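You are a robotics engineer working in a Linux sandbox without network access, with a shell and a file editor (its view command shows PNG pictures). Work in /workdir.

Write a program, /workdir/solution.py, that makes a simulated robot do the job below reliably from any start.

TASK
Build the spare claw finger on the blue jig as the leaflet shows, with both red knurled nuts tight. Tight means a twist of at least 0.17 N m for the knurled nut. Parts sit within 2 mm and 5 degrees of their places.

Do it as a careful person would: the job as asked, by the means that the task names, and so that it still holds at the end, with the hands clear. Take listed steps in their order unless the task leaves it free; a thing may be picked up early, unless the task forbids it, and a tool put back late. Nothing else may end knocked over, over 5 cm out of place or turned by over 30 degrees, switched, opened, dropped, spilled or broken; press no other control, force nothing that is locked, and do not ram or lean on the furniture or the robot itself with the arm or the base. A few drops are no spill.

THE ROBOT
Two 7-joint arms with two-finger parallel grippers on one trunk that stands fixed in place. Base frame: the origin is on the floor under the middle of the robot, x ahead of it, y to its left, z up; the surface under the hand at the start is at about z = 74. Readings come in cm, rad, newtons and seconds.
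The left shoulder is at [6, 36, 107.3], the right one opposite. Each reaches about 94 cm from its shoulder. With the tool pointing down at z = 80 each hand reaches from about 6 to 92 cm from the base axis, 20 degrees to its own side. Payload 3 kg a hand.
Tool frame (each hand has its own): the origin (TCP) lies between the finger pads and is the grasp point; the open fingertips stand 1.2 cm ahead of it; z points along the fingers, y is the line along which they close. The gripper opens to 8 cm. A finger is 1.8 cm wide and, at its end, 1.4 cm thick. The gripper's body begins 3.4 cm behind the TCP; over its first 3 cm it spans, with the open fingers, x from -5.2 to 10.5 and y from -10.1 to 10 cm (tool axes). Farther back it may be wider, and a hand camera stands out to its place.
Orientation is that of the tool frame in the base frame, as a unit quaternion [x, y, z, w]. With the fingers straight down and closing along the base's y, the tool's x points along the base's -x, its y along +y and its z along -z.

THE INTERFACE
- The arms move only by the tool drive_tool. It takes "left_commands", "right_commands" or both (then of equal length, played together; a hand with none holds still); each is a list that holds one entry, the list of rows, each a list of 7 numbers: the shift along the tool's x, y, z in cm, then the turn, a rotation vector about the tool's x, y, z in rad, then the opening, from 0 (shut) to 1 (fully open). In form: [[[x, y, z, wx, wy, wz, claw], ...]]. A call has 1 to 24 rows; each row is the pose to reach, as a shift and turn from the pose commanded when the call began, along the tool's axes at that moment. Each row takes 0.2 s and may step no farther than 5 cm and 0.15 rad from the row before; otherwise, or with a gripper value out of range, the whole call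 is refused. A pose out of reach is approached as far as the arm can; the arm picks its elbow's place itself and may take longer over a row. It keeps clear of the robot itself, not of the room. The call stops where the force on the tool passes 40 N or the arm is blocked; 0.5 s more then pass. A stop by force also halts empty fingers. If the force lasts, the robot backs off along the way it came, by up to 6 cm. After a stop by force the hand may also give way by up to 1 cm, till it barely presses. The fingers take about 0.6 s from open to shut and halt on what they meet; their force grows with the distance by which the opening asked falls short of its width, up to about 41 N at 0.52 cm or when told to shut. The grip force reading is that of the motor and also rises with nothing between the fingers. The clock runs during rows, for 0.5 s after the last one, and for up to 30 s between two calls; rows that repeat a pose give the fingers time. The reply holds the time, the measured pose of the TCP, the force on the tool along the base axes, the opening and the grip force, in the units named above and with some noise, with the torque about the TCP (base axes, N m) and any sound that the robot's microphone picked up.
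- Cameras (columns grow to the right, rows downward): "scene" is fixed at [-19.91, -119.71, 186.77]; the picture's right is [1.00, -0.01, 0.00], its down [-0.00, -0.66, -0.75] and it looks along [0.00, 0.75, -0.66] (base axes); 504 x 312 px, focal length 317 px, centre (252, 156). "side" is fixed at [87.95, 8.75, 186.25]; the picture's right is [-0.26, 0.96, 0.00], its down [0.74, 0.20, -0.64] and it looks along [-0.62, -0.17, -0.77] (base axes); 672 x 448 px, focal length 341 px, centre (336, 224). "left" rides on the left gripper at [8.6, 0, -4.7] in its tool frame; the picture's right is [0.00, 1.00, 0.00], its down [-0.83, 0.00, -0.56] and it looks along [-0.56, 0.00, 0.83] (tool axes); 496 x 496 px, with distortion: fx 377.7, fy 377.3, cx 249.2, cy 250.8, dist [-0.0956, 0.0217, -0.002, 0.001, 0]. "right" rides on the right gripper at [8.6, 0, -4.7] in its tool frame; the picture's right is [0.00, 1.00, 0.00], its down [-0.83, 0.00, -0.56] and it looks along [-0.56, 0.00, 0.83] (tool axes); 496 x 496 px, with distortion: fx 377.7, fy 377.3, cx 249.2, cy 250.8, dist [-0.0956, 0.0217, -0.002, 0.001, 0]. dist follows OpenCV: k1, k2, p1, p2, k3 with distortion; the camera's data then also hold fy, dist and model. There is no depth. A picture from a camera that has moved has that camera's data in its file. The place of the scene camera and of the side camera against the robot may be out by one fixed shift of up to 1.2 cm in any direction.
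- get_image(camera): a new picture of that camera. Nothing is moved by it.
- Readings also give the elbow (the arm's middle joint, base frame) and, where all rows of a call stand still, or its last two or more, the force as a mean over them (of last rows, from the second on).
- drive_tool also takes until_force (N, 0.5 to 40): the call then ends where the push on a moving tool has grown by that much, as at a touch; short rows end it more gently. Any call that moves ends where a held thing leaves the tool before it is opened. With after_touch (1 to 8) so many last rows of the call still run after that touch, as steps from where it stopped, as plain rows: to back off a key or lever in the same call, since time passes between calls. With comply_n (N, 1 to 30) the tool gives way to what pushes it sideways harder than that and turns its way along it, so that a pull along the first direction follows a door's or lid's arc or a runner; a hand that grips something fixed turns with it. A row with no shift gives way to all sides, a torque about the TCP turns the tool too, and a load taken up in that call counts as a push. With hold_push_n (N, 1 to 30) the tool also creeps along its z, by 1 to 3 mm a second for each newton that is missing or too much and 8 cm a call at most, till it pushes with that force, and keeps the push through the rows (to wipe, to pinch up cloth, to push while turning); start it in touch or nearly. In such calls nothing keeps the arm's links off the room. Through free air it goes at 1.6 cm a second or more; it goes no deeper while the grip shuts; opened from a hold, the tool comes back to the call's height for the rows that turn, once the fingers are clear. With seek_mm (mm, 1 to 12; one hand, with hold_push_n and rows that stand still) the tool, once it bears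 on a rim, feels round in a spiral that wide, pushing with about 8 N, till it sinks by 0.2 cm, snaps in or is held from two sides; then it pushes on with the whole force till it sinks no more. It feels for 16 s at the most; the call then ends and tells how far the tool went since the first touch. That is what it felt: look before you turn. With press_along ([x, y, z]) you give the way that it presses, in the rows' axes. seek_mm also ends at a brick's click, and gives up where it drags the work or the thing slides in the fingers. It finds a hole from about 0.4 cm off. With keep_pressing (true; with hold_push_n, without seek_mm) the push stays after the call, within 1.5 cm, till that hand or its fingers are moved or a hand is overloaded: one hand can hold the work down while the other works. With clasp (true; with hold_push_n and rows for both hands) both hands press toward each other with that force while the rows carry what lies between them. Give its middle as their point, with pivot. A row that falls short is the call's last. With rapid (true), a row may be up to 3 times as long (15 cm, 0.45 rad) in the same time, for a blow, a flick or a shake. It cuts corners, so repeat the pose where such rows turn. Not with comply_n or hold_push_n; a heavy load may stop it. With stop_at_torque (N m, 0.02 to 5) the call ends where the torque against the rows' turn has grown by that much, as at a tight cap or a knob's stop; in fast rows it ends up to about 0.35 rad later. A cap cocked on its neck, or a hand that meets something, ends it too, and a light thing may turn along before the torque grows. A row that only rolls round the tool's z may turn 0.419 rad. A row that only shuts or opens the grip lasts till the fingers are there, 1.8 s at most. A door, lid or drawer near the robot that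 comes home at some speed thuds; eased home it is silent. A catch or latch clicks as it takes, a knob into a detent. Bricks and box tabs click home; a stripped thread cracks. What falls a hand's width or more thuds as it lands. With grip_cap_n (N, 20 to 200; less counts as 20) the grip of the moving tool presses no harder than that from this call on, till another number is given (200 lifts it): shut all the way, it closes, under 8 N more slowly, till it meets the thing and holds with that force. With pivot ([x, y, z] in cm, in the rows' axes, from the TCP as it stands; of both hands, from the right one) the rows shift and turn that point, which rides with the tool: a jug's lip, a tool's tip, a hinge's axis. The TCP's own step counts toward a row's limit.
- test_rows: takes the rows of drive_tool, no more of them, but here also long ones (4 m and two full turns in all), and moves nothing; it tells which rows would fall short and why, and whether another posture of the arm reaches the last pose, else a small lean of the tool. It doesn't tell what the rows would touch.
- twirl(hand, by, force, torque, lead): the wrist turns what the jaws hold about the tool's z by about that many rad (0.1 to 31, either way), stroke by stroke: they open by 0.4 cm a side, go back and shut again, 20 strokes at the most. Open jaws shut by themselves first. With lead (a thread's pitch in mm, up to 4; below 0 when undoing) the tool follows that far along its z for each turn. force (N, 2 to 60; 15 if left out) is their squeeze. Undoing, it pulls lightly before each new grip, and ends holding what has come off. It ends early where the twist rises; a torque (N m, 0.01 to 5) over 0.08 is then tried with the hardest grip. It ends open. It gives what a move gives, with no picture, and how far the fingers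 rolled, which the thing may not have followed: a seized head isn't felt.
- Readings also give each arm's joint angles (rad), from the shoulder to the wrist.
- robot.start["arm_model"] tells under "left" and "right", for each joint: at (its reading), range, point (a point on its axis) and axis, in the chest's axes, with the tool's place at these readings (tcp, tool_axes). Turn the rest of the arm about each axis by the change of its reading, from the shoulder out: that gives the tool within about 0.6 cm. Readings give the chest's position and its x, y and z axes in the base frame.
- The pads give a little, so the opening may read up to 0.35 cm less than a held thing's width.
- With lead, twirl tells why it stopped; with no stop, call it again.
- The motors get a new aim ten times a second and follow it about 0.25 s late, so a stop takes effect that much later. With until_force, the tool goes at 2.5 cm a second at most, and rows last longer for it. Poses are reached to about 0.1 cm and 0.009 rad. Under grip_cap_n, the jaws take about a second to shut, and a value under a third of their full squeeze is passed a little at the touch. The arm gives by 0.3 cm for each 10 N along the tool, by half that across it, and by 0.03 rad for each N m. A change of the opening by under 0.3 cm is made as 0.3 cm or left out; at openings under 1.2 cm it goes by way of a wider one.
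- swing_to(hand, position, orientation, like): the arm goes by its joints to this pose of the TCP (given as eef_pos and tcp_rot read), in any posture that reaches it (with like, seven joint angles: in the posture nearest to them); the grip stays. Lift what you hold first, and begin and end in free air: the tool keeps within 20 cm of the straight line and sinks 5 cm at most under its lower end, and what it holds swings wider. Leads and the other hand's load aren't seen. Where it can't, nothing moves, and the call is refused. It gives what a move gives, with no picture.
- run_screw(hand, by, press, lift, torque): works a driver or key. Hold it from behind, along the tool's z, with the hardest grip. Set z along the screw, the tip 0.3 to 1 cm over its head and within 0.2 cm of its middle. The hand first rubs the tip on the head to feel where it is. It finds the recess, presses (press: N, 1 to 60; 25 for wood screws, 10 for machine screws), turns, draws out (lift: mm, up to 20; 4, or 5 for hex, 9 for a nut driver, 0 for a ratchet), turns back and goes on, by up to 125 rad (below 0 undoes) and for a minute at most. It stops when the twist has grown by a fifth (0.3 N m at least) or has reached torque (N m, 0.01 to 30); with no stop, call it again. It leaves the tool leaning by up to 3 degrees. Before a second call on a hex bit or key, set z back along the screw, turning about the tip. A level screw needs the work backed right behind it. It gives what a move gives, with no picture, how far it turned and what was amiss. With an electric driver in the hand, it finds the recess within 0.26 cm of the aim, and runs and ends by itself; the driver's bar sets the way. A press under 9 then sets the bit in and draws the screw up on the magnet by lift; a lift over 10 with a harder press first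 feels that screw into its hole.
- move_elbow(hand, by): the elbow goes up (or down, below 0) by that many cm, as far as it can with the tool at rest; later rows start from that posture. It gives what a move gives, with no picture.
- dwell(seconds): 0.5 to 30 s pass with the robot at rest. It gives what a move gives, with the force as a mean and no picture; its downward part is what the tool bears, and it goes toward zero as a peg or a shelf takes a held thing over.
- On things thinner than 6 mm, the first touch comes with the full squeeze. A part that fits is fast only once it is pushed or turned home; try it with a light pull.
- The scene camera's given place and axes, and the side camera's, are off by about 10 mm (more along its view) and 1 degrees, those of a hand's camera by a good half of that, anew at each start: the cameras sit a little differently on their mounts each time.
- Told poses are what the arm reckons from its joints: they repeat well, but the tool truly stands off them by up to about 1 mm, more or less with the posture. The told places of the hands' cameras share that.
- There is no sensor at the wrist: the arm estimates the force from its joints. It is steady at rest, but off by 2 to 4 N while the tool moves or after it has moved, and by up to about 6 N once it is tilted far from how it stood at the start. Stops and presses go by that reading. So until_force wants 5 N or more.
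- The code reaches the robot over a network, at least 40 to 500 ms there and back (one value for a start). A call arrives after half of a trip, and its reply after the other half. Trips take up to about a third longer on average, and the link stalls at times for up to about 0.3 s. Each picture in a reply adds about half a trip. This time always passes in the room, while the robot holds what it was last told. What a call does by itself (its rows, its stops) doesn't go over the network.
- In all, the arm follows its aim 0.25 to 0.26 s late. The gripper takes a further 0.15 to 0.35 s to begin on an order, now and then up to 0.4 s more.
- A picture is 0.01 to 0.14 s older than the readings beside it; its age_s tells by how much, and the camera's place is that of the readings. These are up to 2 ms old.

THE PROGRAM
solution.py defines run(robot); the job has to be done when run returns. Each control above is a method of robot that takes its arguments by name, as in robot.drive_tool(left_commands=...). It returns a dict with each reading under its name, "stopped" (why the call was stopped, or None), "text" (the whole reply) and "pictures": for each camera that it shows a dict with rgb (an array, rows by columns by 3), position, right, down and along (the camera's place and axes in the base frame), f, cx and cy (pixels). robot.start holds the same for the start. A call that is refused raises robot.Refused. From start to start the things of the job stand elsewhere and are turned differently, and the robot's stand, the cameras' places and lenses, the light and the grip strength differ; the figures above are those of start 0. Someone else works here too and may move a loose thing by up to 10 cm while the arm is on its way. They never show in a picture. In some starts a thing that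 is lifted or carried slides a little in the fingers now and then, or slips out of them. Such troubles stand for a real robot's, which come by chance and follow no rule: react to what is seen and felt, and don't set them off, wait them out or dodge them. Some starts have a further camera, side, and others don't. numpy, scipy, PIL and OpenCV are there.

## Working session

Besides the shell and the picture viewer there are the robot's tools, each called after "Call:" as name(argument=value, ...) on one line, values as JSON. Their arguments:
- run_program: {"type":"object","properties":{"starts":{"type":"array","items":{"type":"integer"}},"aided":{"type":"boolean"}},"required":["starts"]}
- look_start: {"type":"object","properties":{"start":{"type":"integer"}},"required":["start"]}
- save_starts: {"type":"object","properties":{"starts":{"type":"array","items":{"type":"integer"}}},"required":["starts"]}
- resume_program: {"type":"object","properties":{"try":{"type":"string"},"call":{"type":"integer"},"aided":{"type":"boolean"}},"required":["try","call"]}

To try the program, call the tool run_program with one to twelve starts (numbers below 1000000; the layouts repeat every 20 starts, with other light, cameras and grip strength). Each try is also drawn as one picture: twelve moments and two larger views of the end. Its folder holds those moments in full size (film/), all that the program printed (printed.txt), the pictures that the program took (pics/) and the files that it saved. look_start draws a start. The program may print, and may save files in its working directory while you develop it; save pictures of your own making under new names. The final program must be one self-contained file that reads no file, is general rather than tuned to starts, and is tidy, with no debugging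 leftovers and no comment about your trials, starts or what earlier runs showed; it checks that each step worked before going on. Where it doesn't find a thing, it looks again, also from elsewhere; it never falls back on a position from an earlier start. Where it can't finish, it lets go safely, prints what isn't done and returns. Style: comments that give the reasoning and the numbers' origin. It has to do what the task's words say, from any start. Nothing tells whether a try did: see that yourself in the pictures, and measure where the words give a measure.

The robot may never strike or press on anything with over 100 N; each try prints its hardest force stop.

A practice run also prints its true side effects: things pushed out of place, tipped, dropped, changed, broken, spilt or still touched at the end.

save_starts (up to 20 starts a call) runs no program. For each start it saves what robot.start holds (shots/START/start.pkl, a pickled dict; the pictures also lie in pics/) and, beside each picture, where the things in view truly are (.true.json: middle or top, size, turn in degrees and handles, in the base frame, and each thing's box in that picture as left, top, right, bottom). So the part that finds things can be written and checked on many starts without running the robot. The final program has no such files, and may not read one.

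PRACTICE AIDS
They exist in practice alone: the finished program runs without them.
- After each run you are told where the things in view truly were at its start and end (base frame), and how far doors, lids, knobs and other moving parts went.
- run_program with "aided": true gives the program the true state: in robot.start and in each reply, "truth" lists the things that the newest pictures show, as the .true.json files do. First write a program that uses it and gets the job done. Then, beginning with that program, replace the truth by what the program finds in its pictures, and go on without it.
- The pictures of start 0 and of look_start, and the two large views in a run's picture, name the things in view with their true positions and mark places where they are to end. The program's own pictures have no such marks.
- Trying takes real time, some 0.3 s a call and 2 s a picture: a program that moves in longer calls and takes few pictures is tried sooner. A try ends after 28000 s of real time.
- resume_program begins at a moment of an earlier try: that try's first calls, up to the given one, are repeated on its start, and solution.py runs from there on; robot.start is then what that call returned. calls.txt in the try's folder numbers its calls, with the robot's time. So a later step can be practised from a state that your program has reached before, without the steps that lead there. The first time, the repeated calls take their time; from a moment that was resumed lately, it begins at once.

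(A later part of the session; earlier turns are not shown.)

```bash
cd /workdir/src; cat a_head.py b_view.py c_maps.py d_jig.py
```

```text
from collections import Counter, namedtuple
from contextlib import suppress
from itertools import product

import cv2
import numpy as np
from scipy.spatial.transform import Rotation

# ---------------------------------------------------------------------------
# Geometry. Lengths are in cm, angles in rad. A pose is (position, rotation).
# ---------------------------------------------------------------------------
UP = np.array([0.0, 0.0, 1.0])
DOWN = np.diag([-1.0, 1.0, -1.0])  # the tool with its fingers straight down
TABLE = 74.0

# A hand camera's nominal place in its tool frame (columns: right, down, along).
CAMERA_AT = np.array([8.6, 0.0, -4.73])
CAMERA_AXES = np.array([[0, 1, 0], [-0.827, 0, -0.562], [-0.562, 0, 0.827]]).T

# The jig, measured in hand-camera pictures. Its frame lies on the table under
# its middle, with y along its length. Outlines run clockwise seen from above.
JIG_TOP = 1.0
JIG_BLUE = np.array([(-4.485, -10.98), (-4.485, 10.98), (4.485, 10.98), (4.485, -10.98)])
JIG_YELLOW = np.array([
    (-3.33, -7.293), (-2.956, -5.584), (0.192, -5.584), (0.007, 4.307),
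    (-3.63, 7.527), (-3.176, 10.0), (-1.124, 10.234), (2.62, 6.495),
    (2.406, 4.416), (2.41, -8.271), (1.497, -9.414), (0.141, -9.412)])
POST_TOP = 2.4
SOCKETS = np.array([(0.8, -7.6), (1.0, 5.7)])
ROLLER_POST, BUSHING_POST = np.array([(-1.6, -6.9), (-1.8, 8.5)])

# A plate, in the frame that the jig has when the plate lies on it, with z = 0 on its upper face.
PLATE = np.array([
    (-3.1, -7.2), (-2.8, -5.8), (0.4, -5.8), (0.2, 4.4), (-3.4, 7.6), (-3.0, 9.8),
    (-1.2, 10.0), (2.4, 6.4), (2.2, 4.4), (2.2, -8.2), (1.4, -9.2), (0.2, -9.2)])
PLATE_THICK = 0.4


def box(x0, x1, y0, y1):
    return np.array([(x0, y0), (x0, y1), (x1, y1), (x1, y0)], float)


# The board on and round which the small parts lie, with its two pale blocks and two pegs.
BOARD, BOARD_TOP = box(-9.1, 9.1, -9.1, 9.1), 1.1
BLOCKS, BLOCK_TOP = [box(-1.7, 1.7, -2.7, 8.3), box(4.3, 7.3, -2.7, 8.3)], 1.7
PEGS, PEG_TOP = np.array([(0, -5.6), (5.8, -5.6)]), 2.3


def turn(vector):
    return Rotation.from_rotvec(vector).as_matrix()


def turn_vector(rotation):
    return Rotation.from_matrix(rotation).as_rotvec()


def yawed(angle):
    return turn(UP * angle)


def unit(vector):
    return vector / (np.linalg.norm(vector, axis=-1, keepdims=True) + 1e-12)


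def lifted(xy, z):
    xy = np.asarray(xy, float)
    return np.concatenate([xy, np.full(xy.shape[:-1] + (1,), z)], -1)


def lattice(xs, ys, zs):
    return np.stack(np.meshgrid(xs, ys, zs), -1).reshape(-1, 3)


def placed(pose, points):
    """Points given in the pose's frame, in the frame that the pose is given in."""
    return np.asarray(points) @ pose[1].T + pose[0]


def local(pose, points):
    return (np.asarray(points) - pose[0]) @ pose[1]


def nudged(pose, step):
    """The pose after a shift (step[:3]) and a turn (step[3:]) in its own axes."""
    return pose[0] + pose[1] @ step[:3], pose[1] @ turn(step[3:6])


def rim(polygon, z, spacing=0.3):
    """Points along a clockwise polygon, clear of its corners, and their outward normals."""
    points, normals = [], []
    for a, b in zip(polygon, np.roll(polygon, -1, 0)):
        length = np.linalg.norm(b - a)
        along = (b - a) / length
        for s in np.linspace(0.25, length - 0.25, max(2, int(length / spacing))):
            points.append(a + s * along)
            normals.append((-along[1], along[0]))
    return lifted(points, z), lifted(normals, 0)


# ---------------------------------------------------------------------------
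# Pictures
# ---------------------------------------------------------------------------
class View:
    """A hand-camera picture with the pose of the camera and of the tool."""

    def __init__(self, picture, mount, opening):
        self.rgb = picture["rgb"].astype(np.float32)
        self.focal = np.array([picture["f"], picture.get("fy", picture["f"])])
        self.centre = np.array([picture["cx"], picture["cy"]])
        self.dist = np.array(picture.get("dist", np.zeros(5)), float)
        axes = np.array([picture["right"], picture["down"], picture["along"]]).T
        self.told = np.array(picture["position"], float), turn(turn_vector(axes))
        tool_axes = self.told[1] @ turn(turn_vector(CAMERA_AXES)).T
        self.tool = self.told[0] - tool_axes @ CAMERA_AT, tool_axes
        self.pose = nudged(self.told, mount)
        self.opening = opening
        self.maps = {}

    def project(self, points, pose=None):
        q = local(pose or self.pose, points)
        depth = np.maximum(q[..., 2], 0.1)
        x, y = q[..., 0] / depth, q[..., 1] / depth
        k1, k2, p1, p2 = self.dist[:4]
        r2 = np.minimum(x * x + y * y, 2)  # the lens model holds only near the picture
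        radial = 1 + k1 * r2 + k2 * r2 * r2
        bent = np.stack([x * radial + 2 * p1 * x * y + p2 * (r2 + 2 * x * x),
                         y * radial + 2 * p2 * x * y + p1 * (r2 + 2 * y * y)], -1)
        return bent * self.focal + self.centre

    def rays(self, pixels):
        """Unit directions, in the base frame, in which these pixels look."""
        xy = ((np.asarray(pixels, float) - self.centre) / self.focal).reshape(-1, 1, 2)
        xy = cv2.undistortPoints(xy, np.eye(3), self.dist).reshape(-1, 2)
        return unit(lifted(xy, 1) @ self.pose[1].T)

    def on_plane(self, pixels, z):
        rays = self.rays(pixels)
        return self.pose[0] + rays * ((z - self.pose[0][2]) / np.minimum(rays[:, 2:], -0.02))

    def __getitem__(self, name):
        if name not in self.maps:
            self.maps[name] = MAPS[name](self).astype(np.float32)
        return self.maps[name]


def sample(image, pixels, outside=None):
    """Bilinear samples of an image at an array of pixel places."""
    grid = np.asarray(pixels, np.float32)
    if grid.size == 0:
        return np.zeros(grid.shape[:-1])
    flat = grid.reshape(-1, grid.shape[-2], 2)
    border = cv2.BORDER_REPLICATE if outside is None else cv2.BORDER_CONSTANT
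    values = cv2.remap(image, flat, None, cv2.INTER_LINEAR, borderMode=border, borderValue=outside or 0)
    return values.reshape(grid.shape[:-1] + image.shape[2:])


def trace(view, name, points, normals, reach, least, along=None):
    """Where the map `name` falls off fastest near a model's edge points.

    Returns which points have such an edge, its pixels and its normals in the picture.
    """
    pixels = view.project(points)
    tangent = view.project(points + 0.01 * (np.cross(UP, normals) if along is None else along)) - pixels
    across = unit(tangent[:, ::-1] * (1, -1))
    across *= np.sign(((view.project(points + 0.01 * normals) - pixels) * across).sum(1))[:, None]
    steps = np.arange(-reach - 2, reach + 2.1, 0.5)
    line = pixels[:, None] + across[:, None] * steps[:, None]
    profile = sample(view[name], line)
    fall, steps = profile[:, :-2] - profile[:, 2:], steps[1:-1]
    best = fall[:, 3:-3].argmax(1) + 3
    height = fall[np.arange(len(fall)), best]
    weight = np.clip(fall - 0.25 * height[:, None], 0, None) * (abs(steps - steps[best, None]) <= 2)
    found = pixels + across * ((weight @ steps) / (weight.sum(1) + 1e-9))[:, None]
    return (height > least) & (sample(view["clear"], found, 0) > 0.99), found, across


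def finger_pieces(opening):
    """Corners of the convex pieces of both fingers in the tool frame.

    The pad is 1.8 wide, 1.4 thick at its end and rounded there; behind it the
    finger slants outward to the gripper's body.
    """
    tip = [(0.5, 0, 1.4, 1.2), (0.9, 0, 1.4, 0.8), (0.9, 0, 1.6, -0.7)]
    shank = [(0.95, 0.9, 1.8, -0.7), (1.05, 1.3, 2.7, -3.0), (1.05, 1.3, 2.7, -3.6)]
    return [np.array([(sx * x, side * (opening / 2 + y), z)
                      for x, inner, outer, z in piece for y in (inner, outer) for sx in (-1, 1)])
            for side in (-1, 1) for piece in (tip, shank)]


def clear_map(view, margin=3):
    """1 where the picture shows the room, 0 at its border and on the own fingers."""
    clear = np.zeros(view.rgb.shape[:2], np.uint8)
    clear[3:-3, 3:-3] = 1
    for piece in finger_pieces(view.opening):
        hull = cv2.convexHull(view.project(placed(view.tool, piece)).round().astype(np.int32))
        cv2.fillConvexPoly(clear, hull, 0)
        cv2.polylines(clear, [hull], True, 0, 2 * margin)
    return clear


def blue_map(view):
    red, _, blue = view.rgb.transpose(2, 0, 1)
    return blue - red


def yellow_map(view):
    red, green, blue = view.rgb.transpose(2, 0, 1)
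    return (red + green) / 2 - blue


def jig_map(view):
    """+1 on the jig's blue, -1 on its yellow, 0 elsewhere."""
    red, green, blue = cv2.blur(view.rgb, (3, 3)).transpose(2, 0, 1) + 4
    return 1.0 * ((blue > 1.3 * red) & (blue > 1.1 * green)) - ((blue < 0.4 * green) & (green > 0.7 * red))


def ramp(values, low, high):
    return np.clip((values - low) / (high - low), 0, 1)


def tone_map(view):
    """Per pixel: greyness, hue and brightness.

    Table and boards are all of wood, whose blue-to-red ratio lies on one line
    over brightness. Greyness is the height above that line, so it does not
    depend on the light or the camera's cast. Hue is 0 for red, 1 for yellow.
    """
    red, green, blue = cv2.GaussianBlur(view.rgb, (0, 0), 0.6).transpose(2, 0, 1) + 6
    ratio, hue = blue / red, (green - blue) / np.maximum(red - blue, 4)
    wood = (view["clear"] > 0) & (ratio > 0.25) & (ratio < 0.8) & (hue > 0.35) & (red > 50)
    # Two made-up points on the usual line keep the fit sound where little wood shows.
    line = np.polyfit(np.r_[red[wood][::7], [60, 220] * 50], np.r_[ratio[wood][::7], [0.42, 0.66] * 50], 1)
    return np.dstack([ratio - np.polyval(line, red), hue, np.maximum(red - 0.6 * blue, 0.45 * blue)])


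def vivid_map(low, high):
    def vivid(view):
        grey, hue, bright = view["tone"].transpose(2, 0, 1)
        return (ramp(grey, -0.08, -0.2) * ramp(hue, low - 0.04, low + 0.04)
                * ramp(hue, high + 0.04, high - 0.04) * ramp(bright, 22, 38))
    return vivid


def nut_map(view):
    """Red, but for the bore: a spot much darker than the red that encloses it."""
    red = vivid_map(-0.3, 0.16)(view)
    bright = red * view["tone"][..., 2]
    around = cv2.morphologyEx(bright, cv2.MORPH_CLOSE, cv2.getStructuringElement(cv2.MORPH_ELLIPSE, (25, 25)))
    return red * ramp(view["tone"][..., 2] / (around + 1), 0.5, 0.7)


def near_blue(view, size):
    return cv2.dilate(np.uint8((view["tone"][..., 0] > 0.9) & (view["tone"][..., 2] > 25)), np.ones((size, size))) > 0


def brass_map(view):
    """Glints, and yellow that may be the jig's, tell nothing."""
    grey, hue, _ = view["tone"].transpose(2, 0, 1)
    unsure = (near_blue(view, 61) & (hue > 0.75) & (grey < 0)) | ((view.rgb[..., 1] > 240) & (hue > 0.75))
    return np.where(unsure, np.nan, vivid_map(0.33, 1.0)(view))


def steel_map(view):
    grey, _, bright = view["tone"].transpose(2, 0, 1)
    # Against the light the table has a grey sheen. Where the jig's blue blurs into wood, a grey seam arises.
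    sheen = cv2.medianBlur(np.uint8(1000 * np.clip(grey, 0, 0.2)), 61) / 1000
    seam = near_blue(view, 7) & (grey < 0.9)
    return np.where(seam, np.nan, ramp(grey - sheen, 0.05, 0.2) * ramp(bright, 18, 28) * (grey < 0.9))


def dark_map(view):
    """Black, but not the jig's blue in the shade."""
    grey, _, bright = view["tone"].transpose(2, 0, 1)
    return ramp(bright - 60 * np.clip(grey, 0, 0.35), 36, 18) * ramp(cv2.blur(view["blue"], (3, 3)), 24, 12)


def brown_map(view):
    """1 on wood that is redder than the table, -1 on other wood."""
    hue, wood = view["tone"][..., 1], 1 - view["foreign"]
    table = np.percentile(hue[wood > 0], 70) if wood.any() else 0
    return wood * (2 * ramp(table - hue, 0.05, 0.15) - 1)


def plate_map(view):
    grey, _, bright = view["tone"].transpose(2, 0, 1)
    return 100 * ramp(grey, 0.02, 0.3) * ramp(grey, 0.9, 0.6) * ramp(bright, 20, 45)


def foreign_map(view):
    """1 on all that is not wood."""
    return abs(view["tone"][..., 0]) > 0.12


def slope_map(rightward, downward):
    return lambda view: cv2.Sobel(cv2.GaussianBlur(view.rgb, (0, 0), 0.8), -1, rightward, downward) / 8


MAPS = {"clear": clear_map, "blue": blue_map, "yellow": yellow_map, "jig": jig_map, "tone": tone_map,
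        "brown": brown_map, "light": lambda view: view.rgb[..., 1], "plate": plate_map, "foreign": foreign_map,
        "rightward": slope_map(1, 0), "downward": slope_map(0, 1),
        "bolt": steel_map, "spacer": dark_map, "nut": nut_map, "roller": vivid_map(0.1, 0.45), "bushing": brass_map}


# ---------------------------------------------------------------------------
# Flat things: a search over the whole plane, then a fit to their edges
# ---------------------------------------------------------------------------
def summed(views, name, grid):
    """A map's sum over the views at these points, and the number of views that show each."""
    total, count = 0, 0
    for view in views:
        pixels = view.project(grid)
        seen = sample(view["clear"], pixels, 0) * (local(view.pose, grid)[..., 2] > 1)
        total, count = total + seen * sample(view[name], pixels), count + seen
    return total, count


def from_above(views, name, middle, half, z, cell):
    """The mean of a map over the views, on a level square at height z; rows run along x."""
    ticks = np.arange(-half, half + cell / 2, cell)
    grid = lifted(np.stack(np.meshgrid(ticks, ticks, indexing="ij"), -1) + middle[:2], z)
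    total, count = summed(views, name, grid)
    return (np.zeros(grid.shape[:2]) + total / (count + 1e-3)).astype(np.float32), grid


def match(plan, grid, layers, yaws, count=1):
    """The best level poses of a pattern of (polygon, value) layers in a plan.

    Returns (score, pose) pairs; the score is 1 where the plan equals the pattern.
    """
    cell = grid[1, 0, 0] - grid[0, 0, 0]
    half = int(max(np.linalg.norm(polygon, axis=1).max() for polygon, _ in layers) / cell) + 2
    scores = []
    for yaw in yaws:
        pattern = np.zeros((2 * half + 1,) * 2, np.float32)
        for polygon, value in layers:
            corners = (polygon @ yawed(yaw)[:2, :2].T / cell + half)[:, ::-1]
            cv2.fillPoly(pattern, [(corners * 16).round().astype(np.int32)], value, shift=4)
        scores.append(cv2.filter2D(plan, -1, pattern / (pattern ** 2).sum(), borderType=cv2.BORDER_CONSTANT))
    scores, found = np.array(scores), []
    for _ in range(count):
        k, i, j = np.unravel_index(scores.argmax(), scores.shape)
        found.append((float(scores[k, i, j]), (grid[i, j].copy(), yawed(yaws[k]))))
        scores[:, np.linalg.norm(grid - grid[i, j], axis=-1) < 3.5] = -1
    return found


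def find_jig(view, middle, half, yaws):
    """The jig's rough pose from one picture, or None."""
    plan, grid = from_above([view], "jig", middle, half, TABLE + JIG_TOP, 0.4)
    score, (at, axes) = match(plan, grid, [(JIG_BLUE, 1), (JIG_YELLOW, -1)], yaws)[0]
    return (at - UP * JIG_TOP, axes) if score > 0.5 else None


def jig_edges(view, jig, reach, covered=False):
    """The jig's edges in a picture: (points in the jig's frame, pixels, normals in the picture).

    Of the blue slab only the upper edges that face away are sharp outlines.
    `covered` leaves out the yellow outline, for when a plate lies over it.
    """
    eye = local(jig, view.pose[0])
    points, normals = rim(JIG_BLUE, JIG_TOP - 0.06)
    away = ((eye - points) * normals).sum(1) < -0.5
    outlines = [("blue", points[away], normals[away])]
    if not covered:
        points, normals = rim(JIG_YELLOW, JIG_TOP + 0.06)
        free = np.ones(len(points), bool)
        for height in np.linspace(0, POST_TOP - JIG_TOP, 5):
            passing = points + (eye - points) * height / (eye[2] - JIG_TOP)
            for post in (*SOCKETS, ROLLER_POST, BUSHING_POST):
                free &= np.linalg.norm(passing[:, :2] - post, axis=1) > 1.2
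        outlines.append(("yellow", points[free], normals[free]))
    found = []
    for name, points, normals in outlines:
        ok, pixels, across = trace(view, name, placed(jig, points), normals @ jig[1].T, reach, 8)
        found.append((points[ok], pixels[ok], across[ok]))
    return [np.concatenate(column) for column in zip(*found)]


def edge_gaps(view, camera, thing, edges):
    points, pixels, across = edges
    return ((view.project(placed(thing, points), camera) - pixels) * across).sum(1)


def solve(gaps, spread, scales, start=0):
    """The step that closes the gaps best, each of its numbers held to its expected spread.

    One Gauss-Newton round is made for each of `scales`; gaps far above it barely count.
    """
    spread = np.asarray(spread, float)
    x, one = start / spread, np.eye(len(spread))
    for scale in scales:
        gap = gaps(x * spread)
        slope = np.stack([(gaps((x + 0.004 * e) * spread) - gap) / 0.004 for e in one])
        weighted = slope / (scale ** 2 + gap ** 2)
        x -= np.linalg.solve(weighted @ slope.T + one, weighted @ gap + x)
    return x * spread


def calibrate(views, jig):
    """The true mount of a hand camera and the jig's pose, from pictures of the jig.

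    Each picture is first fitted alone. The mount and the jig then have to
    explain all fits, each up to the arm's own error of 0.5 mm and 1.5 mrad.
    """
    fits = []
    for view in views:
        seen = find_jig(view, jig[0], 14, [turn_vector(jig[1])[2] + d for d in (-0.04, 0, 0.04)])
        if seen is None:
            continue
        for reach in (14, 8, 4, 2):
            edges = jig_edges(view, seen, reach)
            seen = nudged(seen, solve(lambda x: edge_gaps(view, view.pose, nudged(seen, x), edges),
                                      [1, 1, 1, 0.02, 0.02, 0.02], [reach / 2, reach / 6]))
        if np.sum(abs(edge_gaps(view, view.pose, seen, edges)) < 0.7) > 80:
            fits.append((view, seen, edges))
    if len(fits) < 3:
        return None

    def gaps(x):
        thing = nudged(jig, x[6:12])
        return np.concatenate([edge_gaps(view, nudged(nudged(view.told, x[:6]), own), thing, edges)
                               for (view, _, edges), own in zip(fits, x[12:].reshape(-1, 6))])

    spread = np.r_[0.5, 0.5, 0.8, [0.006] * 3, 2, 2, 0.03, 0.0005, 0.0005, 0.05,
                   ([0.02] * 3 + [0.0007] * 3) * len(fits)]
    x = solve(gaps, spread, [20, 5, 1, 0.4, 0.4])
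    return x[:6], nudged(jig, x[6:12])


def track_jig(views, jig, covered):
    """The jig's pose after it may have slid a little on the table, or None if its edges are not near."""
    for reach in (12, 5, 2):
        edges = [jig_edges(view, jig, reach, covered) for view in views]

        def gaps(x):
            return np.concatenate([edge_gaps(view, view.pose, nudged(jig, x), found)
                                   for view, found in zip(views, edges)])

        step = solve(gaps, [0.2, 0.2, 1e-4, 1e-5, 1e-5, 0.01], [reach / 2, reach / 5])
        met, jig = np.sum(abs(gaps(step)) < 1), nudged(jig, step)
    return jig if met > 25 else None


def fit_edges(views, name, outline, pose, spread, reaches, swell=0.0):
    """(share of the visible outline that is met, pose) of a flat thing with this rim.

    `swell` is how many pixels too large the map shows it.
    """
    points, normals = outline
    for reach in reaches:
        edges = []
        for view in views:
            ok, pixels, across = trace(view, name, placed(pose, points), normals @ pose[1].T, reach, 12)
            edges.append((points[ok], pixels[ok] - swell * across[ok], across[ok]))

        def gaps(x):
            return np.concatenate([edge_gaps(view, view.pose, nudged(pose, x), found)
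                                   for view, found in zip(views, edges)])

        step = solve(gaps, spread, [reach / 2, reach / 5])
        met, pose = np.sum(abs(gaps(step)) < 1), nudged(pose, step)
    return met / (sum(sample(view["clear"], view.project(placed(pose, points)), 0).sum() for view in views) + 10), pose


def fit_board(views, pose, reaches):
    """The edges of the pale blocks are the board's sharpest."""
    outline = [np.concatenate(column) for column in zip(*(rim(block, BLOCK_TOP) for block in BLOCKS))]
    return fit_edges(views, "light", outline, pose, [0.5, 0.5, 1e-4, 1e-5, 1e-5, 0.05], reaches)


def find_board(views, middle):
    """The pose of the small parts' board, or None."""
    plan, grid = from_above(views, "brown", middle, 26, TABLE + BLOCK_TOP, 0.4)
    layers = [(BOARD * 1.17, -1), (BOARD, 1)] + [(block, -1) for block in BLOCKS]
    _, (at, axes) = match(plan, grid, layers, np.radians(np.arange(0, 360, 3)))[0]
    share, pose = fit_board(views, (at - UP * BLOCK_TOP, axes), (8, 4, 2))
    return pose if share > 0.35 else None


def fit_plate(views, pose, spread=(1, 1, 1, 0.05, 0.05, 0.1), reaches=(12, 6, 3, 2)):
    return fit_edges(views, "plate", rim(PLATE, -0.06), pose, spread, reaches, 0.9)


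def levelled(views, pose):
    """A plate that leans by under 3 degrees lies level, and one that is found this low lies flat on the table."""
    flat = pose[0][2] < TABLE + PLATE_THICK + 0.25
    if not flat and pose[1][2, 2] < np.cos(np.radians(3)):
        return pose
    level = lifted(pose[0][:2], TABLE + PLATE_THICK if flat else pose[0][2]), yawed(np.arctan2(pose[1][1, 0], pose[1][0, 0]))
    return fit_plate(views, level, (1, 1, 1e-5 if flat else 1, 1e-5, 1e-5, 0.1), (4, 2))[1]


def find_plates(views, middle, half):
    """The poses of the plates near `middle`: on their rails, on the table or on the bolts."""
    found = []
    for z in (TABLE + 2.5, TABLE + 1, TABLE + 5.5):
        plan, grid = from_above(views, "plate", middle, half, z, 0.3)
        # What is grey all round the outline, such as the leaflet, scores nothing.
        layers = [(box(-4.5, 3.5, -10, 11), -0.4), (PLATE, 1)]
        for score, pose in match(plan, grid, layers, np.radians(np.arange(0, 360, 4)), 3):
            if score > 15:
                share, pose = fit_plate(views, pose)
                if share > 0.45 and all(np.linalg.norm(pose[0] - other[0]) > 1 for other in found):
                    found.append(pose)
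    return found
```

```bash
cd /workdir/src; cat e_parts.py f_scene.py
```

```text
# ---------------------------------------------------------------------------
# Small parts: stacks of cylinders, fitted to their outlines in several pictures
# ---------------------------------------------------------------------------
# Each piece is (from, to, radius) along the part's z, which points up once it is built in.
PIECES = {
    "bolt": [(-1.6, 1.95, 0.3), (-2.0, -1.6, 0.577)],
    "spacer": [(-1.0, 1.0, 0.61)],
    "roller": [(-1.0, 1.0, 1.1), (-1.35, 1.35, 0.3)],
    "bushing": [(-1.0, 1.0, 0.8), (-1.35, 1.35, 0.5)],
    "nut": [(-0.22, 0.73, 1.12), (-0.73, -0.22, 0.66)],
}
ANGLES = np.arange(24) * np.pi / 12
CIRCLE = np.stack([np.cos(ANGLES), np.sin(ANGLES)], 1)
HEXAGON = CIRCLE * (np.cos(np.pi / 6) / np.cos(ANGLES % (np.pi / 3) - np.pi / 6))[:, None]


def hull_points(low, high, radius, section=CIRCLE):
    return np.concatenate([lifted(section * radius, low), lifted(section * radius, high)])


def part_hulls(kind):
    return [hull_points(*piece, HEXAGON if kind == "bolt" and i else CIRCLE)
            for i, piece in enumerate(PIECES[kind])]


def coloured_hulls(kind):
    """The convex pieces that show the part's colour, then the spots on its two ends that do not."""
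    hulls = part_hulls(kind)
    if kind == "roller":
        return np.array([hulls[0], hull_points(-1.35, -1.0, 0.27), hull_points(1.0, 1.35, 0.27)]), 1
    if kind in ("nut", "bushing"):
        end = max(piece[1] for piece in PIECES[kind])
        return np.array(hulls + [hull_points(z, z, 0.3) for z in (-end, end)]), 2
    return np.array(hulls), len(hulls)


class Patch:
    """The pixels round a part in one picture, to be compared with the outline of a pose."""

    def __init__(self, view, kind, centre, reach, scene, samples=26):
        self.view, (self.hulls, self.solid) = view, coloured_hulls(kind)
        scale = view.focal[0] / max(local(view.pose, centre)[2], 3)
        self.step = max(1.0, reach * scale / samples)
        ticks = np.arange(-reach * scale, reach * scale, self.step)
        offsets = np.stack(np.meshgrid(ticks, ticks), -1).reshape(-1, 2)
        pixels = view.project(centre) + offsets[np.linalg.norm(offsets, axis=1) < reach * scale]
        pixels = pixels[(sample(view["clear"], pixels, 0) > 0.99) & ~np.isnan(sample(view[kind], pixels))]
        if scene and len(pixels):
            pixels = pixels[(sample(view[kind], pixels) > 0.5) | ~scene.hides(view, pixels, centre)]
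        self.seen = sample(view[kind], pixels)
        self.extent = (pixels @ CIRCLE.T).T.astype(np.float32)
        self.scale = scale
        # Metal mirrors the wood in places, so colour that is missing inside its outline counts less.
        # On a bolt these are the lower sides, which makes it look 1 mm higher than it is.
        self.shown = {"bolt": 0.45, "bushing": 0.7}.get(kind, 1)
        self.lift = 0.1 * UP * (kind == "bolt")

    def distance(self, pose):
        """How far, in pixels, each pixel lies outside the coloured part at this pose."""
        support = (self.view.project(placed(pose, self.hulls) + self.lift) @ CIRCLE.T).max(1).astype(np.float32)
        outside = (self.extent - support[:self.solid, :, None]).max(1).min(0)
        if len(support) > self.solid:
            facing = local(pose, self.view.pose[0])[2]
            if abs(facing) > 1.5:
                spot = support[self.solid + int(facing > 0)]
                outside = np.maximum(outside, -(self.extent - spot[:, None]).max(0))
        return outside

    def drawn(self, pose, blur=0, swell=0):
        soft = max(blur * self.scale, 0.7 * self.step, 0.8)
        return 0.5 - 0.5 * np.tanh((self.distance(pose) - np.tanh(swell)) / soft)

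    def gaps(self, pose, blur, swell):
        gaps = self.drawn(pose, blur, swell) - self.seen
        return np.where(gaps > 0, self.shown * gaps, gaps)


def agreement(patches, pose, swell=0):
    """Overlap of drawn and seen outlines over their union, counted to 8 mm round the part."""
    both = either = 0
    for patch in patches:
        near = patch.distance(pose) < 0.8 * patch.scale
        drawn, seen = patch.drawn(pose, 0, swell)[near], patch.seen[near]
        both, either = both + np.minimum(drawn, seen).sum(), either + np.maximum(drawn, seen).sum()
    return float(both / (either + 20))


def shifted(pose, step, frame):
    """The pose after a shift and a turn that are given in the axes `frame`."""
    return pose[0] + frame @ step[:3], turn(frame @ step[3:6]) @ pose[1]


def fit_outline(patches, pose, spread, blurs, frame=np.eye(3)):
    """(agreement, pose) for the pose near the given one that suits the patches best.

    Coarse blurs come first. A blurred camera swells or shrinks all outlines by
    up to a pixel; that is fitted too, or it would be taken for a tilt.
    """
    x, spread = np.zeros(7), np.r_[spread, 0.1]
    for blur in blurs:
        def gaps(x):
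            moved = shifted(pose, x, frame)
            return np.concatenate([patch.gaps(moved, blur, x[6]) for patch in patches])

        x = solve(gaps, spread, [0.8], x)
    return agreement(patches, shifted(pose, x, frame), x[6]), shifted(pose, x, frame)


def bolt_edges(eye):
    """Points on the edges of a bolt that show from `eye`, and the edges' directions, in the bolt's frame."""
    (_, tip, radius), (foot, shoulder, corner) = PIECES["bolt"]
    facing, aside = CIRCLE[2::4] @ eye[:2] > corner * np.cos(np.pi / 6), radius * unit(np.cross(UP, eye))
    lines = [(side * aside + shoulder * UP, side * aside + tip * UP, 8) for side in (1, -1)]
    for k, (a, b) in enumerate(zip(corner * CIRCLE[::4], corner * np.roll(CIRCLE[::4], -1, 0))):
        lines += [(lifted(a, z), lifted(b, z), 6) for z, up in ((shoulder, 1), (foot, -1))
                  if facing[k] or up * (eye[2] - z) > 0]
        if facing[k] != facing[k - 1]:
            lines.append((lifted(a, foot), lifted(a, shoulder), 3))
    points = np.concatenate([np.linspace(a, b, count + 2)[1:-1] for a, b, count in lines])
    along = np.concatenate([[b - a] * count for a, b, count in lines])
    # The shank hides a point if the line of sight passes through it.
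    sight = eye - points
    passing = points + sight * np.clip(-(points * sight)[:, :2].sum(1) / (sight[:, :2] ** 2).sum(1), 0, 1)[:, None]
    shown = (np.linalg.norm(passing[:, :2], axis=1) > 0.93 * radius) | (passing[:, 2] < shoulder) | (passing[:, 2] > tip)
    return points[shown], along[shown]


def fit_bolt_edges(views, pose, shifts):
    """(sharpness, pose) for the spin and the one of these shifts at which a bolt's edges are sharpest.

    Steel takes on the colours round it, but its edges always show: they give its hexagon's turn to 6 degrees.
    """
    fits = []
    for axes in (pose[1] @ yawed(spin) for spin in np.radians(np.arange(0, 60, 3))):
        total = count = 0
        for view in views:
            points, along = bolt_edges(local((pose[0], axes), view.pose[0]))
            points = placed((pose[0], axes), points)
            tangent = unit(view.project(points + 0.01 * along @ axes.T) - view.project(points))
            pixels = view.project(points + shifts[:, None])
            step = np.linalg.norm(sample(view["rightward"], pixels) * tangent[:, 1:]
                                  - sample(view["downward"], pixels) * tangent[:, :1], axis=-1)
            clear = sample(view["clear"], pixels, 0)
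            total, count = total + (clear * step / (step + 12)).sum(1), count + clear.sum(1)
        sharpness = total / (count + 5)
        fits.append((float(sharpness.max()), (pose[0] + shifts[sharpness.argmax()], axes)))
    return max(fits, key=lambda found: found[0])


def pointing(axis):
    """A rotation whose z is the axis: the shortest swing from straight up."""
    swing = np.cross(UP, axis)
    size = np.linalg.norm(swing)
    return turn((swing / size if size > 1e-6 else np.array([1.0, 0, 0])) * np.arctan2(size, axis[2]))


def first_axes(kind):
    """Directions to start a fit from. Only bolts and nuts have two different ends."""
    leaning = [np.r_[np.sin(0.8) * d, np.cos(0.8)] for d in CIRCLE[::6]]
    lying = [np.r_[d, 0] for d in CIRCLE[::3]]
    if kind == "bolt":
        return [UP] + lying
    return [UP] + leaning + (lying[::2] + [-UP] if kind == "nut" else lying[:4])


def fit_part(kind, views, centre, scene):
    """(score, pose) of the part near `centre`: the agreement, less where it could not rest so."""
    corners = np.concatenate(part_hulls(kind))
    size = np.linalg.norm(corners, axis=1).max()

    def ranked(patches, poses, blurs):
        fits = [fit_outline(patches, pose, [0.7, 0.7, 0.7, 0.4, 0.4, 0.4], blurs) for pose in poses]
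        return sorted(((score * scene.bears(placed(pose, corners)), pose) for score, pose in fits),
                      key=lambda found: -found[0])

    rough = ranked([Patch(view, kind, centre, size + 1.3, scene, 14) for view in views],
                   [(centre, pointing(axis)) for axis in first_axes(kind)], [0.25, 0.15, 0.08, 0.05])
    if rough[0][0] < 0.2:
        return rough[0]
    return ranked([Patch(view, kind, rough[0][1][0], size + 0.9, scene) for view in views],
                  [pose for _, pose in rough[:3]], [0.05, 0, 0, 0])[0]


def refine_part(kind, views, centre, scene):
    """As fit_part, for close views. What leans by under 10 degrees stands upright, since it would not stay so."""
    score, pose = fit_part(kind, views, centre, scene)
    if kind == "bolt":
        score = np.sqrt(score * fit_bolt_edges(views, pose, lattice(*[np.linspace(-0.18, 0.18, 7)] * 3))[0])
    if pose[1][2, 2] > np.cos(np.radians(10)):
        patches = [Patch(view, kind, pose[0], 2.6, scene, 45) for view in views]
        pose = fit_outline(patches, (pose[0], np.eye(3)), [0.3, 0.3, 0.3, 1e-4, 1e-4, 1e-4], [0] * 5)[1]
        afloat = pose[0][2] + min(piece[0] for piece in PIECES[kind]) - scene.at(pose[0])
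        if abs(afloat) < 0.2:
            pose = pose[0] - UP * afloat, pose[1]
    elif kind == "bolt":
        # A lying bolt is too thin for the pictures' 1 mm of error, so an end near the ground is set on it.
        ends = placed(pose, [(0, 0, -1.8), (0, 0, 1.95)])
        afloat = ends[:, 2] - (0.5, 0.3) - scene.at(ends, -0.3)
        head, tip = ends - np.outer(afloat * (abs(afloat) < 0.35), UP)
        pose = head + 1.8 * unit(tip - head), pointing(unit(tip - head))
    return score, pose


# ---------------------------------------------------------------------------
# The table as a map of heights
# ---------------------------------------------------------------------------
class Scene:
    """How high things stand on the table, in cells of 1 mm."""
    CELL, CORNER, SHAPE = 0.1, np.array([20, -60]), (750, 1300)

    def __init__(self, jig, board=None, clutter=None):
        self.height, self.middle = np.full(self.SHAPE, TABLE, np.float32), jig[0]
        if clutter is not None:
            self.height += clutter
        self.add(placed(jig, lifted(JIG_BLUE, JIG_TOP + 0.06)))
        for post, radius in zip((*SOCKETS, ROLLER_POST, BUSHING_POST), (1.0, 1.0, 0.8, 0.8)):
            self.add(placed(jig, lifted(post + radius * CIRCLE, POST_TOP)))
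        if board is not None:
            self.add(placed(board, lifted(BOARD, BOARD_TOP)))
            for block in BLOCKS:
                self.add(placed(board, lifted(block, BLOCK_TOP)))
            for peg in PEGS:
                self.add(placed(board, lifted(peg + 0.3 * CIRCLE, PEG_TOP)))

    def add(self, points, convex=True):
        """Raise the map under these points, to the highest of them."""
        cells = ((points[:, :2] - self.CORNER) / self.CELL)[:, ::-1].round().astype(np.int32)
        under = np.zeros(self.height.shape, np.uint8)
        cv2.fillPoly(under, [cv2.convexHull(cells) if convex else cells], 1)
        np.maximum(self.height, points[:, 2].max(), out=self.height, where=under > 0)
        self.grown = {}

    def at(self, points, margin=0.0):
        """The greatest height within `margin` of each point; the least, for a margin below 0."""
        if margin not in self.grown:
            size = 2 * round(abs(margin) / self.CELL) + 1
            disc = cv2.getStructuringElement(cv2.MORPH_ELLIPSE if size < 20 else cv2.MORPH_RECT, (size, size))
            self.grown[margin] = (cv2.dilate if margin > 0 else cv2.erode)(self.height, disc)
        cells = np.clip(((points[..., :2] - self.CORNER) / self.CELL + 0.5).astype(int), 0,
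                        np.array(self.height.shape) - 1)
        return self.grown[margin][cells[..., 0], cells[..., 1]]

    def room(self, points, margin):
        """How far the points could sink before one comes within `margin` of something's side or top."""
        return (points[..., 2] - self.at(points, margin)).min(-1)

    def open(self, points):
        """Whether these points are clear of the clutter's foot and of the table's edges, which look like steel.

        Only the clutter is 9 cm high. The table ends 28 cm before the jig and 46 cm beside it.
        """
        ahead, aside = np.moveaxis((points - self.middle)[..., :2], -1, 0)
        return (self.at(points, 4.2) < TABLE + 9) & (ahead > -25.5) & (abs(aside) < 44)

    def bears(self, corners):
        """1 if a part with these corners rests on something, less if it is sunk in it or afloat, 0 at the clutter."""
        misfit = max(-self.room(corners, -0.3), self.room(corners, 0.3), 0.2) - 0.2
        return float(self.open(corners.mean(0))) / (1 + (misfit / 0.7) ** 2)

    def hides(self, view, pixels, centre):
        """Which of these pixels show something that stands before a part at `centre`."""
        hidden, eye, rays = np.zeros(len(pixels), bool), view.pose[0], view.rays(pixels)
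        for z in self.at(centre) + np.arange(0.2, 2.6, 0.35):
            points = eye + rays * ((z - eye[2]) / np.minimum(rays[:, 2:], -0.02))
            hidden |= (self.at(points) > z) & ((points - centre)[:, :2] @ (eye - centre)[:2] > 0)
        return hidden


class Clutter:
    """What stands behind the work, such as the leaflet.

    That is whatever is over 4 cm wide and is not wood in any picture. Only its
    foot is seen for sure, so it is taken to rise steeply from there.
    """

    def __init__(self):
        ticks = [corner + np.arange(0, size * Scene.CELL, 0.5) for corner, size in zip(Scene.CORNER, Scene.SHAPE)]
        self.grid = lifted(np.stack(np.meshgrid(*ticks, indexing="ij"), -1), TABLE)
        self.foreign, self.seen, self.heights = 0, 1e-3, None

    def note(self, views, jig):
        foreign, seen = summed(views, "foreign", self.grid)
        self.foreign, self.seen = self.foreign + foreign, self.seen + seen
        behind = (self.grid[..., 0] > jig[0][0] + 7) & (abs(self.grid[..., 1] - jig[0][1]) < 45)
        foot = cv2.morphologyEx(np.uint8((self.foreign / self.seen > 0.8) & behind), cv2.MORPH_CLOSE, np.ones((3, 3)))
        foot = cv2.morphologyEx(foot, cv2.MORPH_OPEN, cv2.getStructuringElement(cv2.MORPH_ELLIPSE, (9, 9)))
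        # Behind its foot it hides the table, so it may go on there.
        foot = cv2.dilate(np.maximum.accumulate(foot, 0), np.ones((3, 3)))
        rise = np.minimum(foot * 1.0 + 1.5 * cv2.distanceTransform(foot, cv2.DIST_L2, 3), 30)
        self.heights = cv2.resize(rise.astype(np.float32), Scene.SHAPE[::-1])


def likely_places(views, kind, middle, half, scene):
    """Places, best first, at which all pictures show a small spot of the part's colour."""
    ticks = np.arange(-half, half, 0.35)
    # Of a standing bolt only the thread at its tip may show.
    heights = (0.5, 1.1, 1.7, 2.3) + (3.5,) * (kind == "bolt")
    grid = np.stack(np.meshgrid(ticks + middle[0], ticks + middle[1], heights, indexing="ij"), -1).reshape(len(ticks), -1, 3)
    grid[..., 2] += scene.at(grid)
    total, count = 0, 0
    for view in views:
        scale = view.focal[0] / np.linalg.norm(view.on_plane([view.centre], TABLE)[0] - view.pose[0])
        colour = np.nan_to_num(view[kind]) * view["clear"]
        spots = cv2.GaussianBlur(colour, (0, 0), 0.5 * scale) - 1.5 * cv2.GaussianBlur(colour, (0, 0), 1.8 * scale)
        pixels = view.project(grid)
        seen = sample(view["clear"], pixels, 0)
        total, count = total + seen * np.sqrt(np.clip(sample(spots, pixels), 0, 0.3)), count + seen
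    score = total / (count + 0.5) * (count > 1.5) * scene.open(grid)
    strong = score > 0.14
    grid, score = grid[strong], score[strong]
    while len(score) and score.max() > 0:
        best = grid[score.argmax()]
        yield np.r_[best[:2], min(best[2], scene.at(best) + 2.3)]
        score[np.linalg.norm((grid - best) * (1, 1, 0.3), axis=1) < 1.6] = 0


# The least agreement that counts as a find. Steel mirrors the wood, so a bolt shows only in part.
ENOUGH = {"nut": 0.6, "roller": 0.6, "bushing": 0.55, "spacer": 0.55, "bolt": 0.4}


def find_parts(views, wanted, middle, half, scene, known, slack):
    """Up to wanted[kind] loose parts of each kind, as (kind, pose), none of them where a `known` one is.

    The clearest colours come first, since a roller may also pass for a bushing. `slack` lowers the demands.
    """
    parts = list(known)

    def free(centre):
        return all(np.linalg.norm(centre - pose[0]) > 1.1 for _, pose in parts)

    for kind in filter(wanted.get, ENOUGH):
        places, fits = filter(free, likely_places(views, kind, middle, half, scene)), []
        for _, centre in zip(range(2 * wanted[kind] + 12), places):
            if all(np.linalg.norm(centre - pose[0]) > 1.8 or score < ENOUGH[kind] for score, pose in fits):
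                fits.append(fit_part(kind, views, centre, scene))
            if sum(score > ENOUGH[kind] + 0.2 for score, _ in fits) >= wanted[kind]:
                break
        most = len(parts) + wanted[kind]
        for score, pose in sorted(fits, key=lambda found: -found[0]):
            if score > ENOUGH[kind] - slack and free(pose[0]) and len(parts) < most:
                parts.append((kind, pose))
    return parts[len(known):]
```

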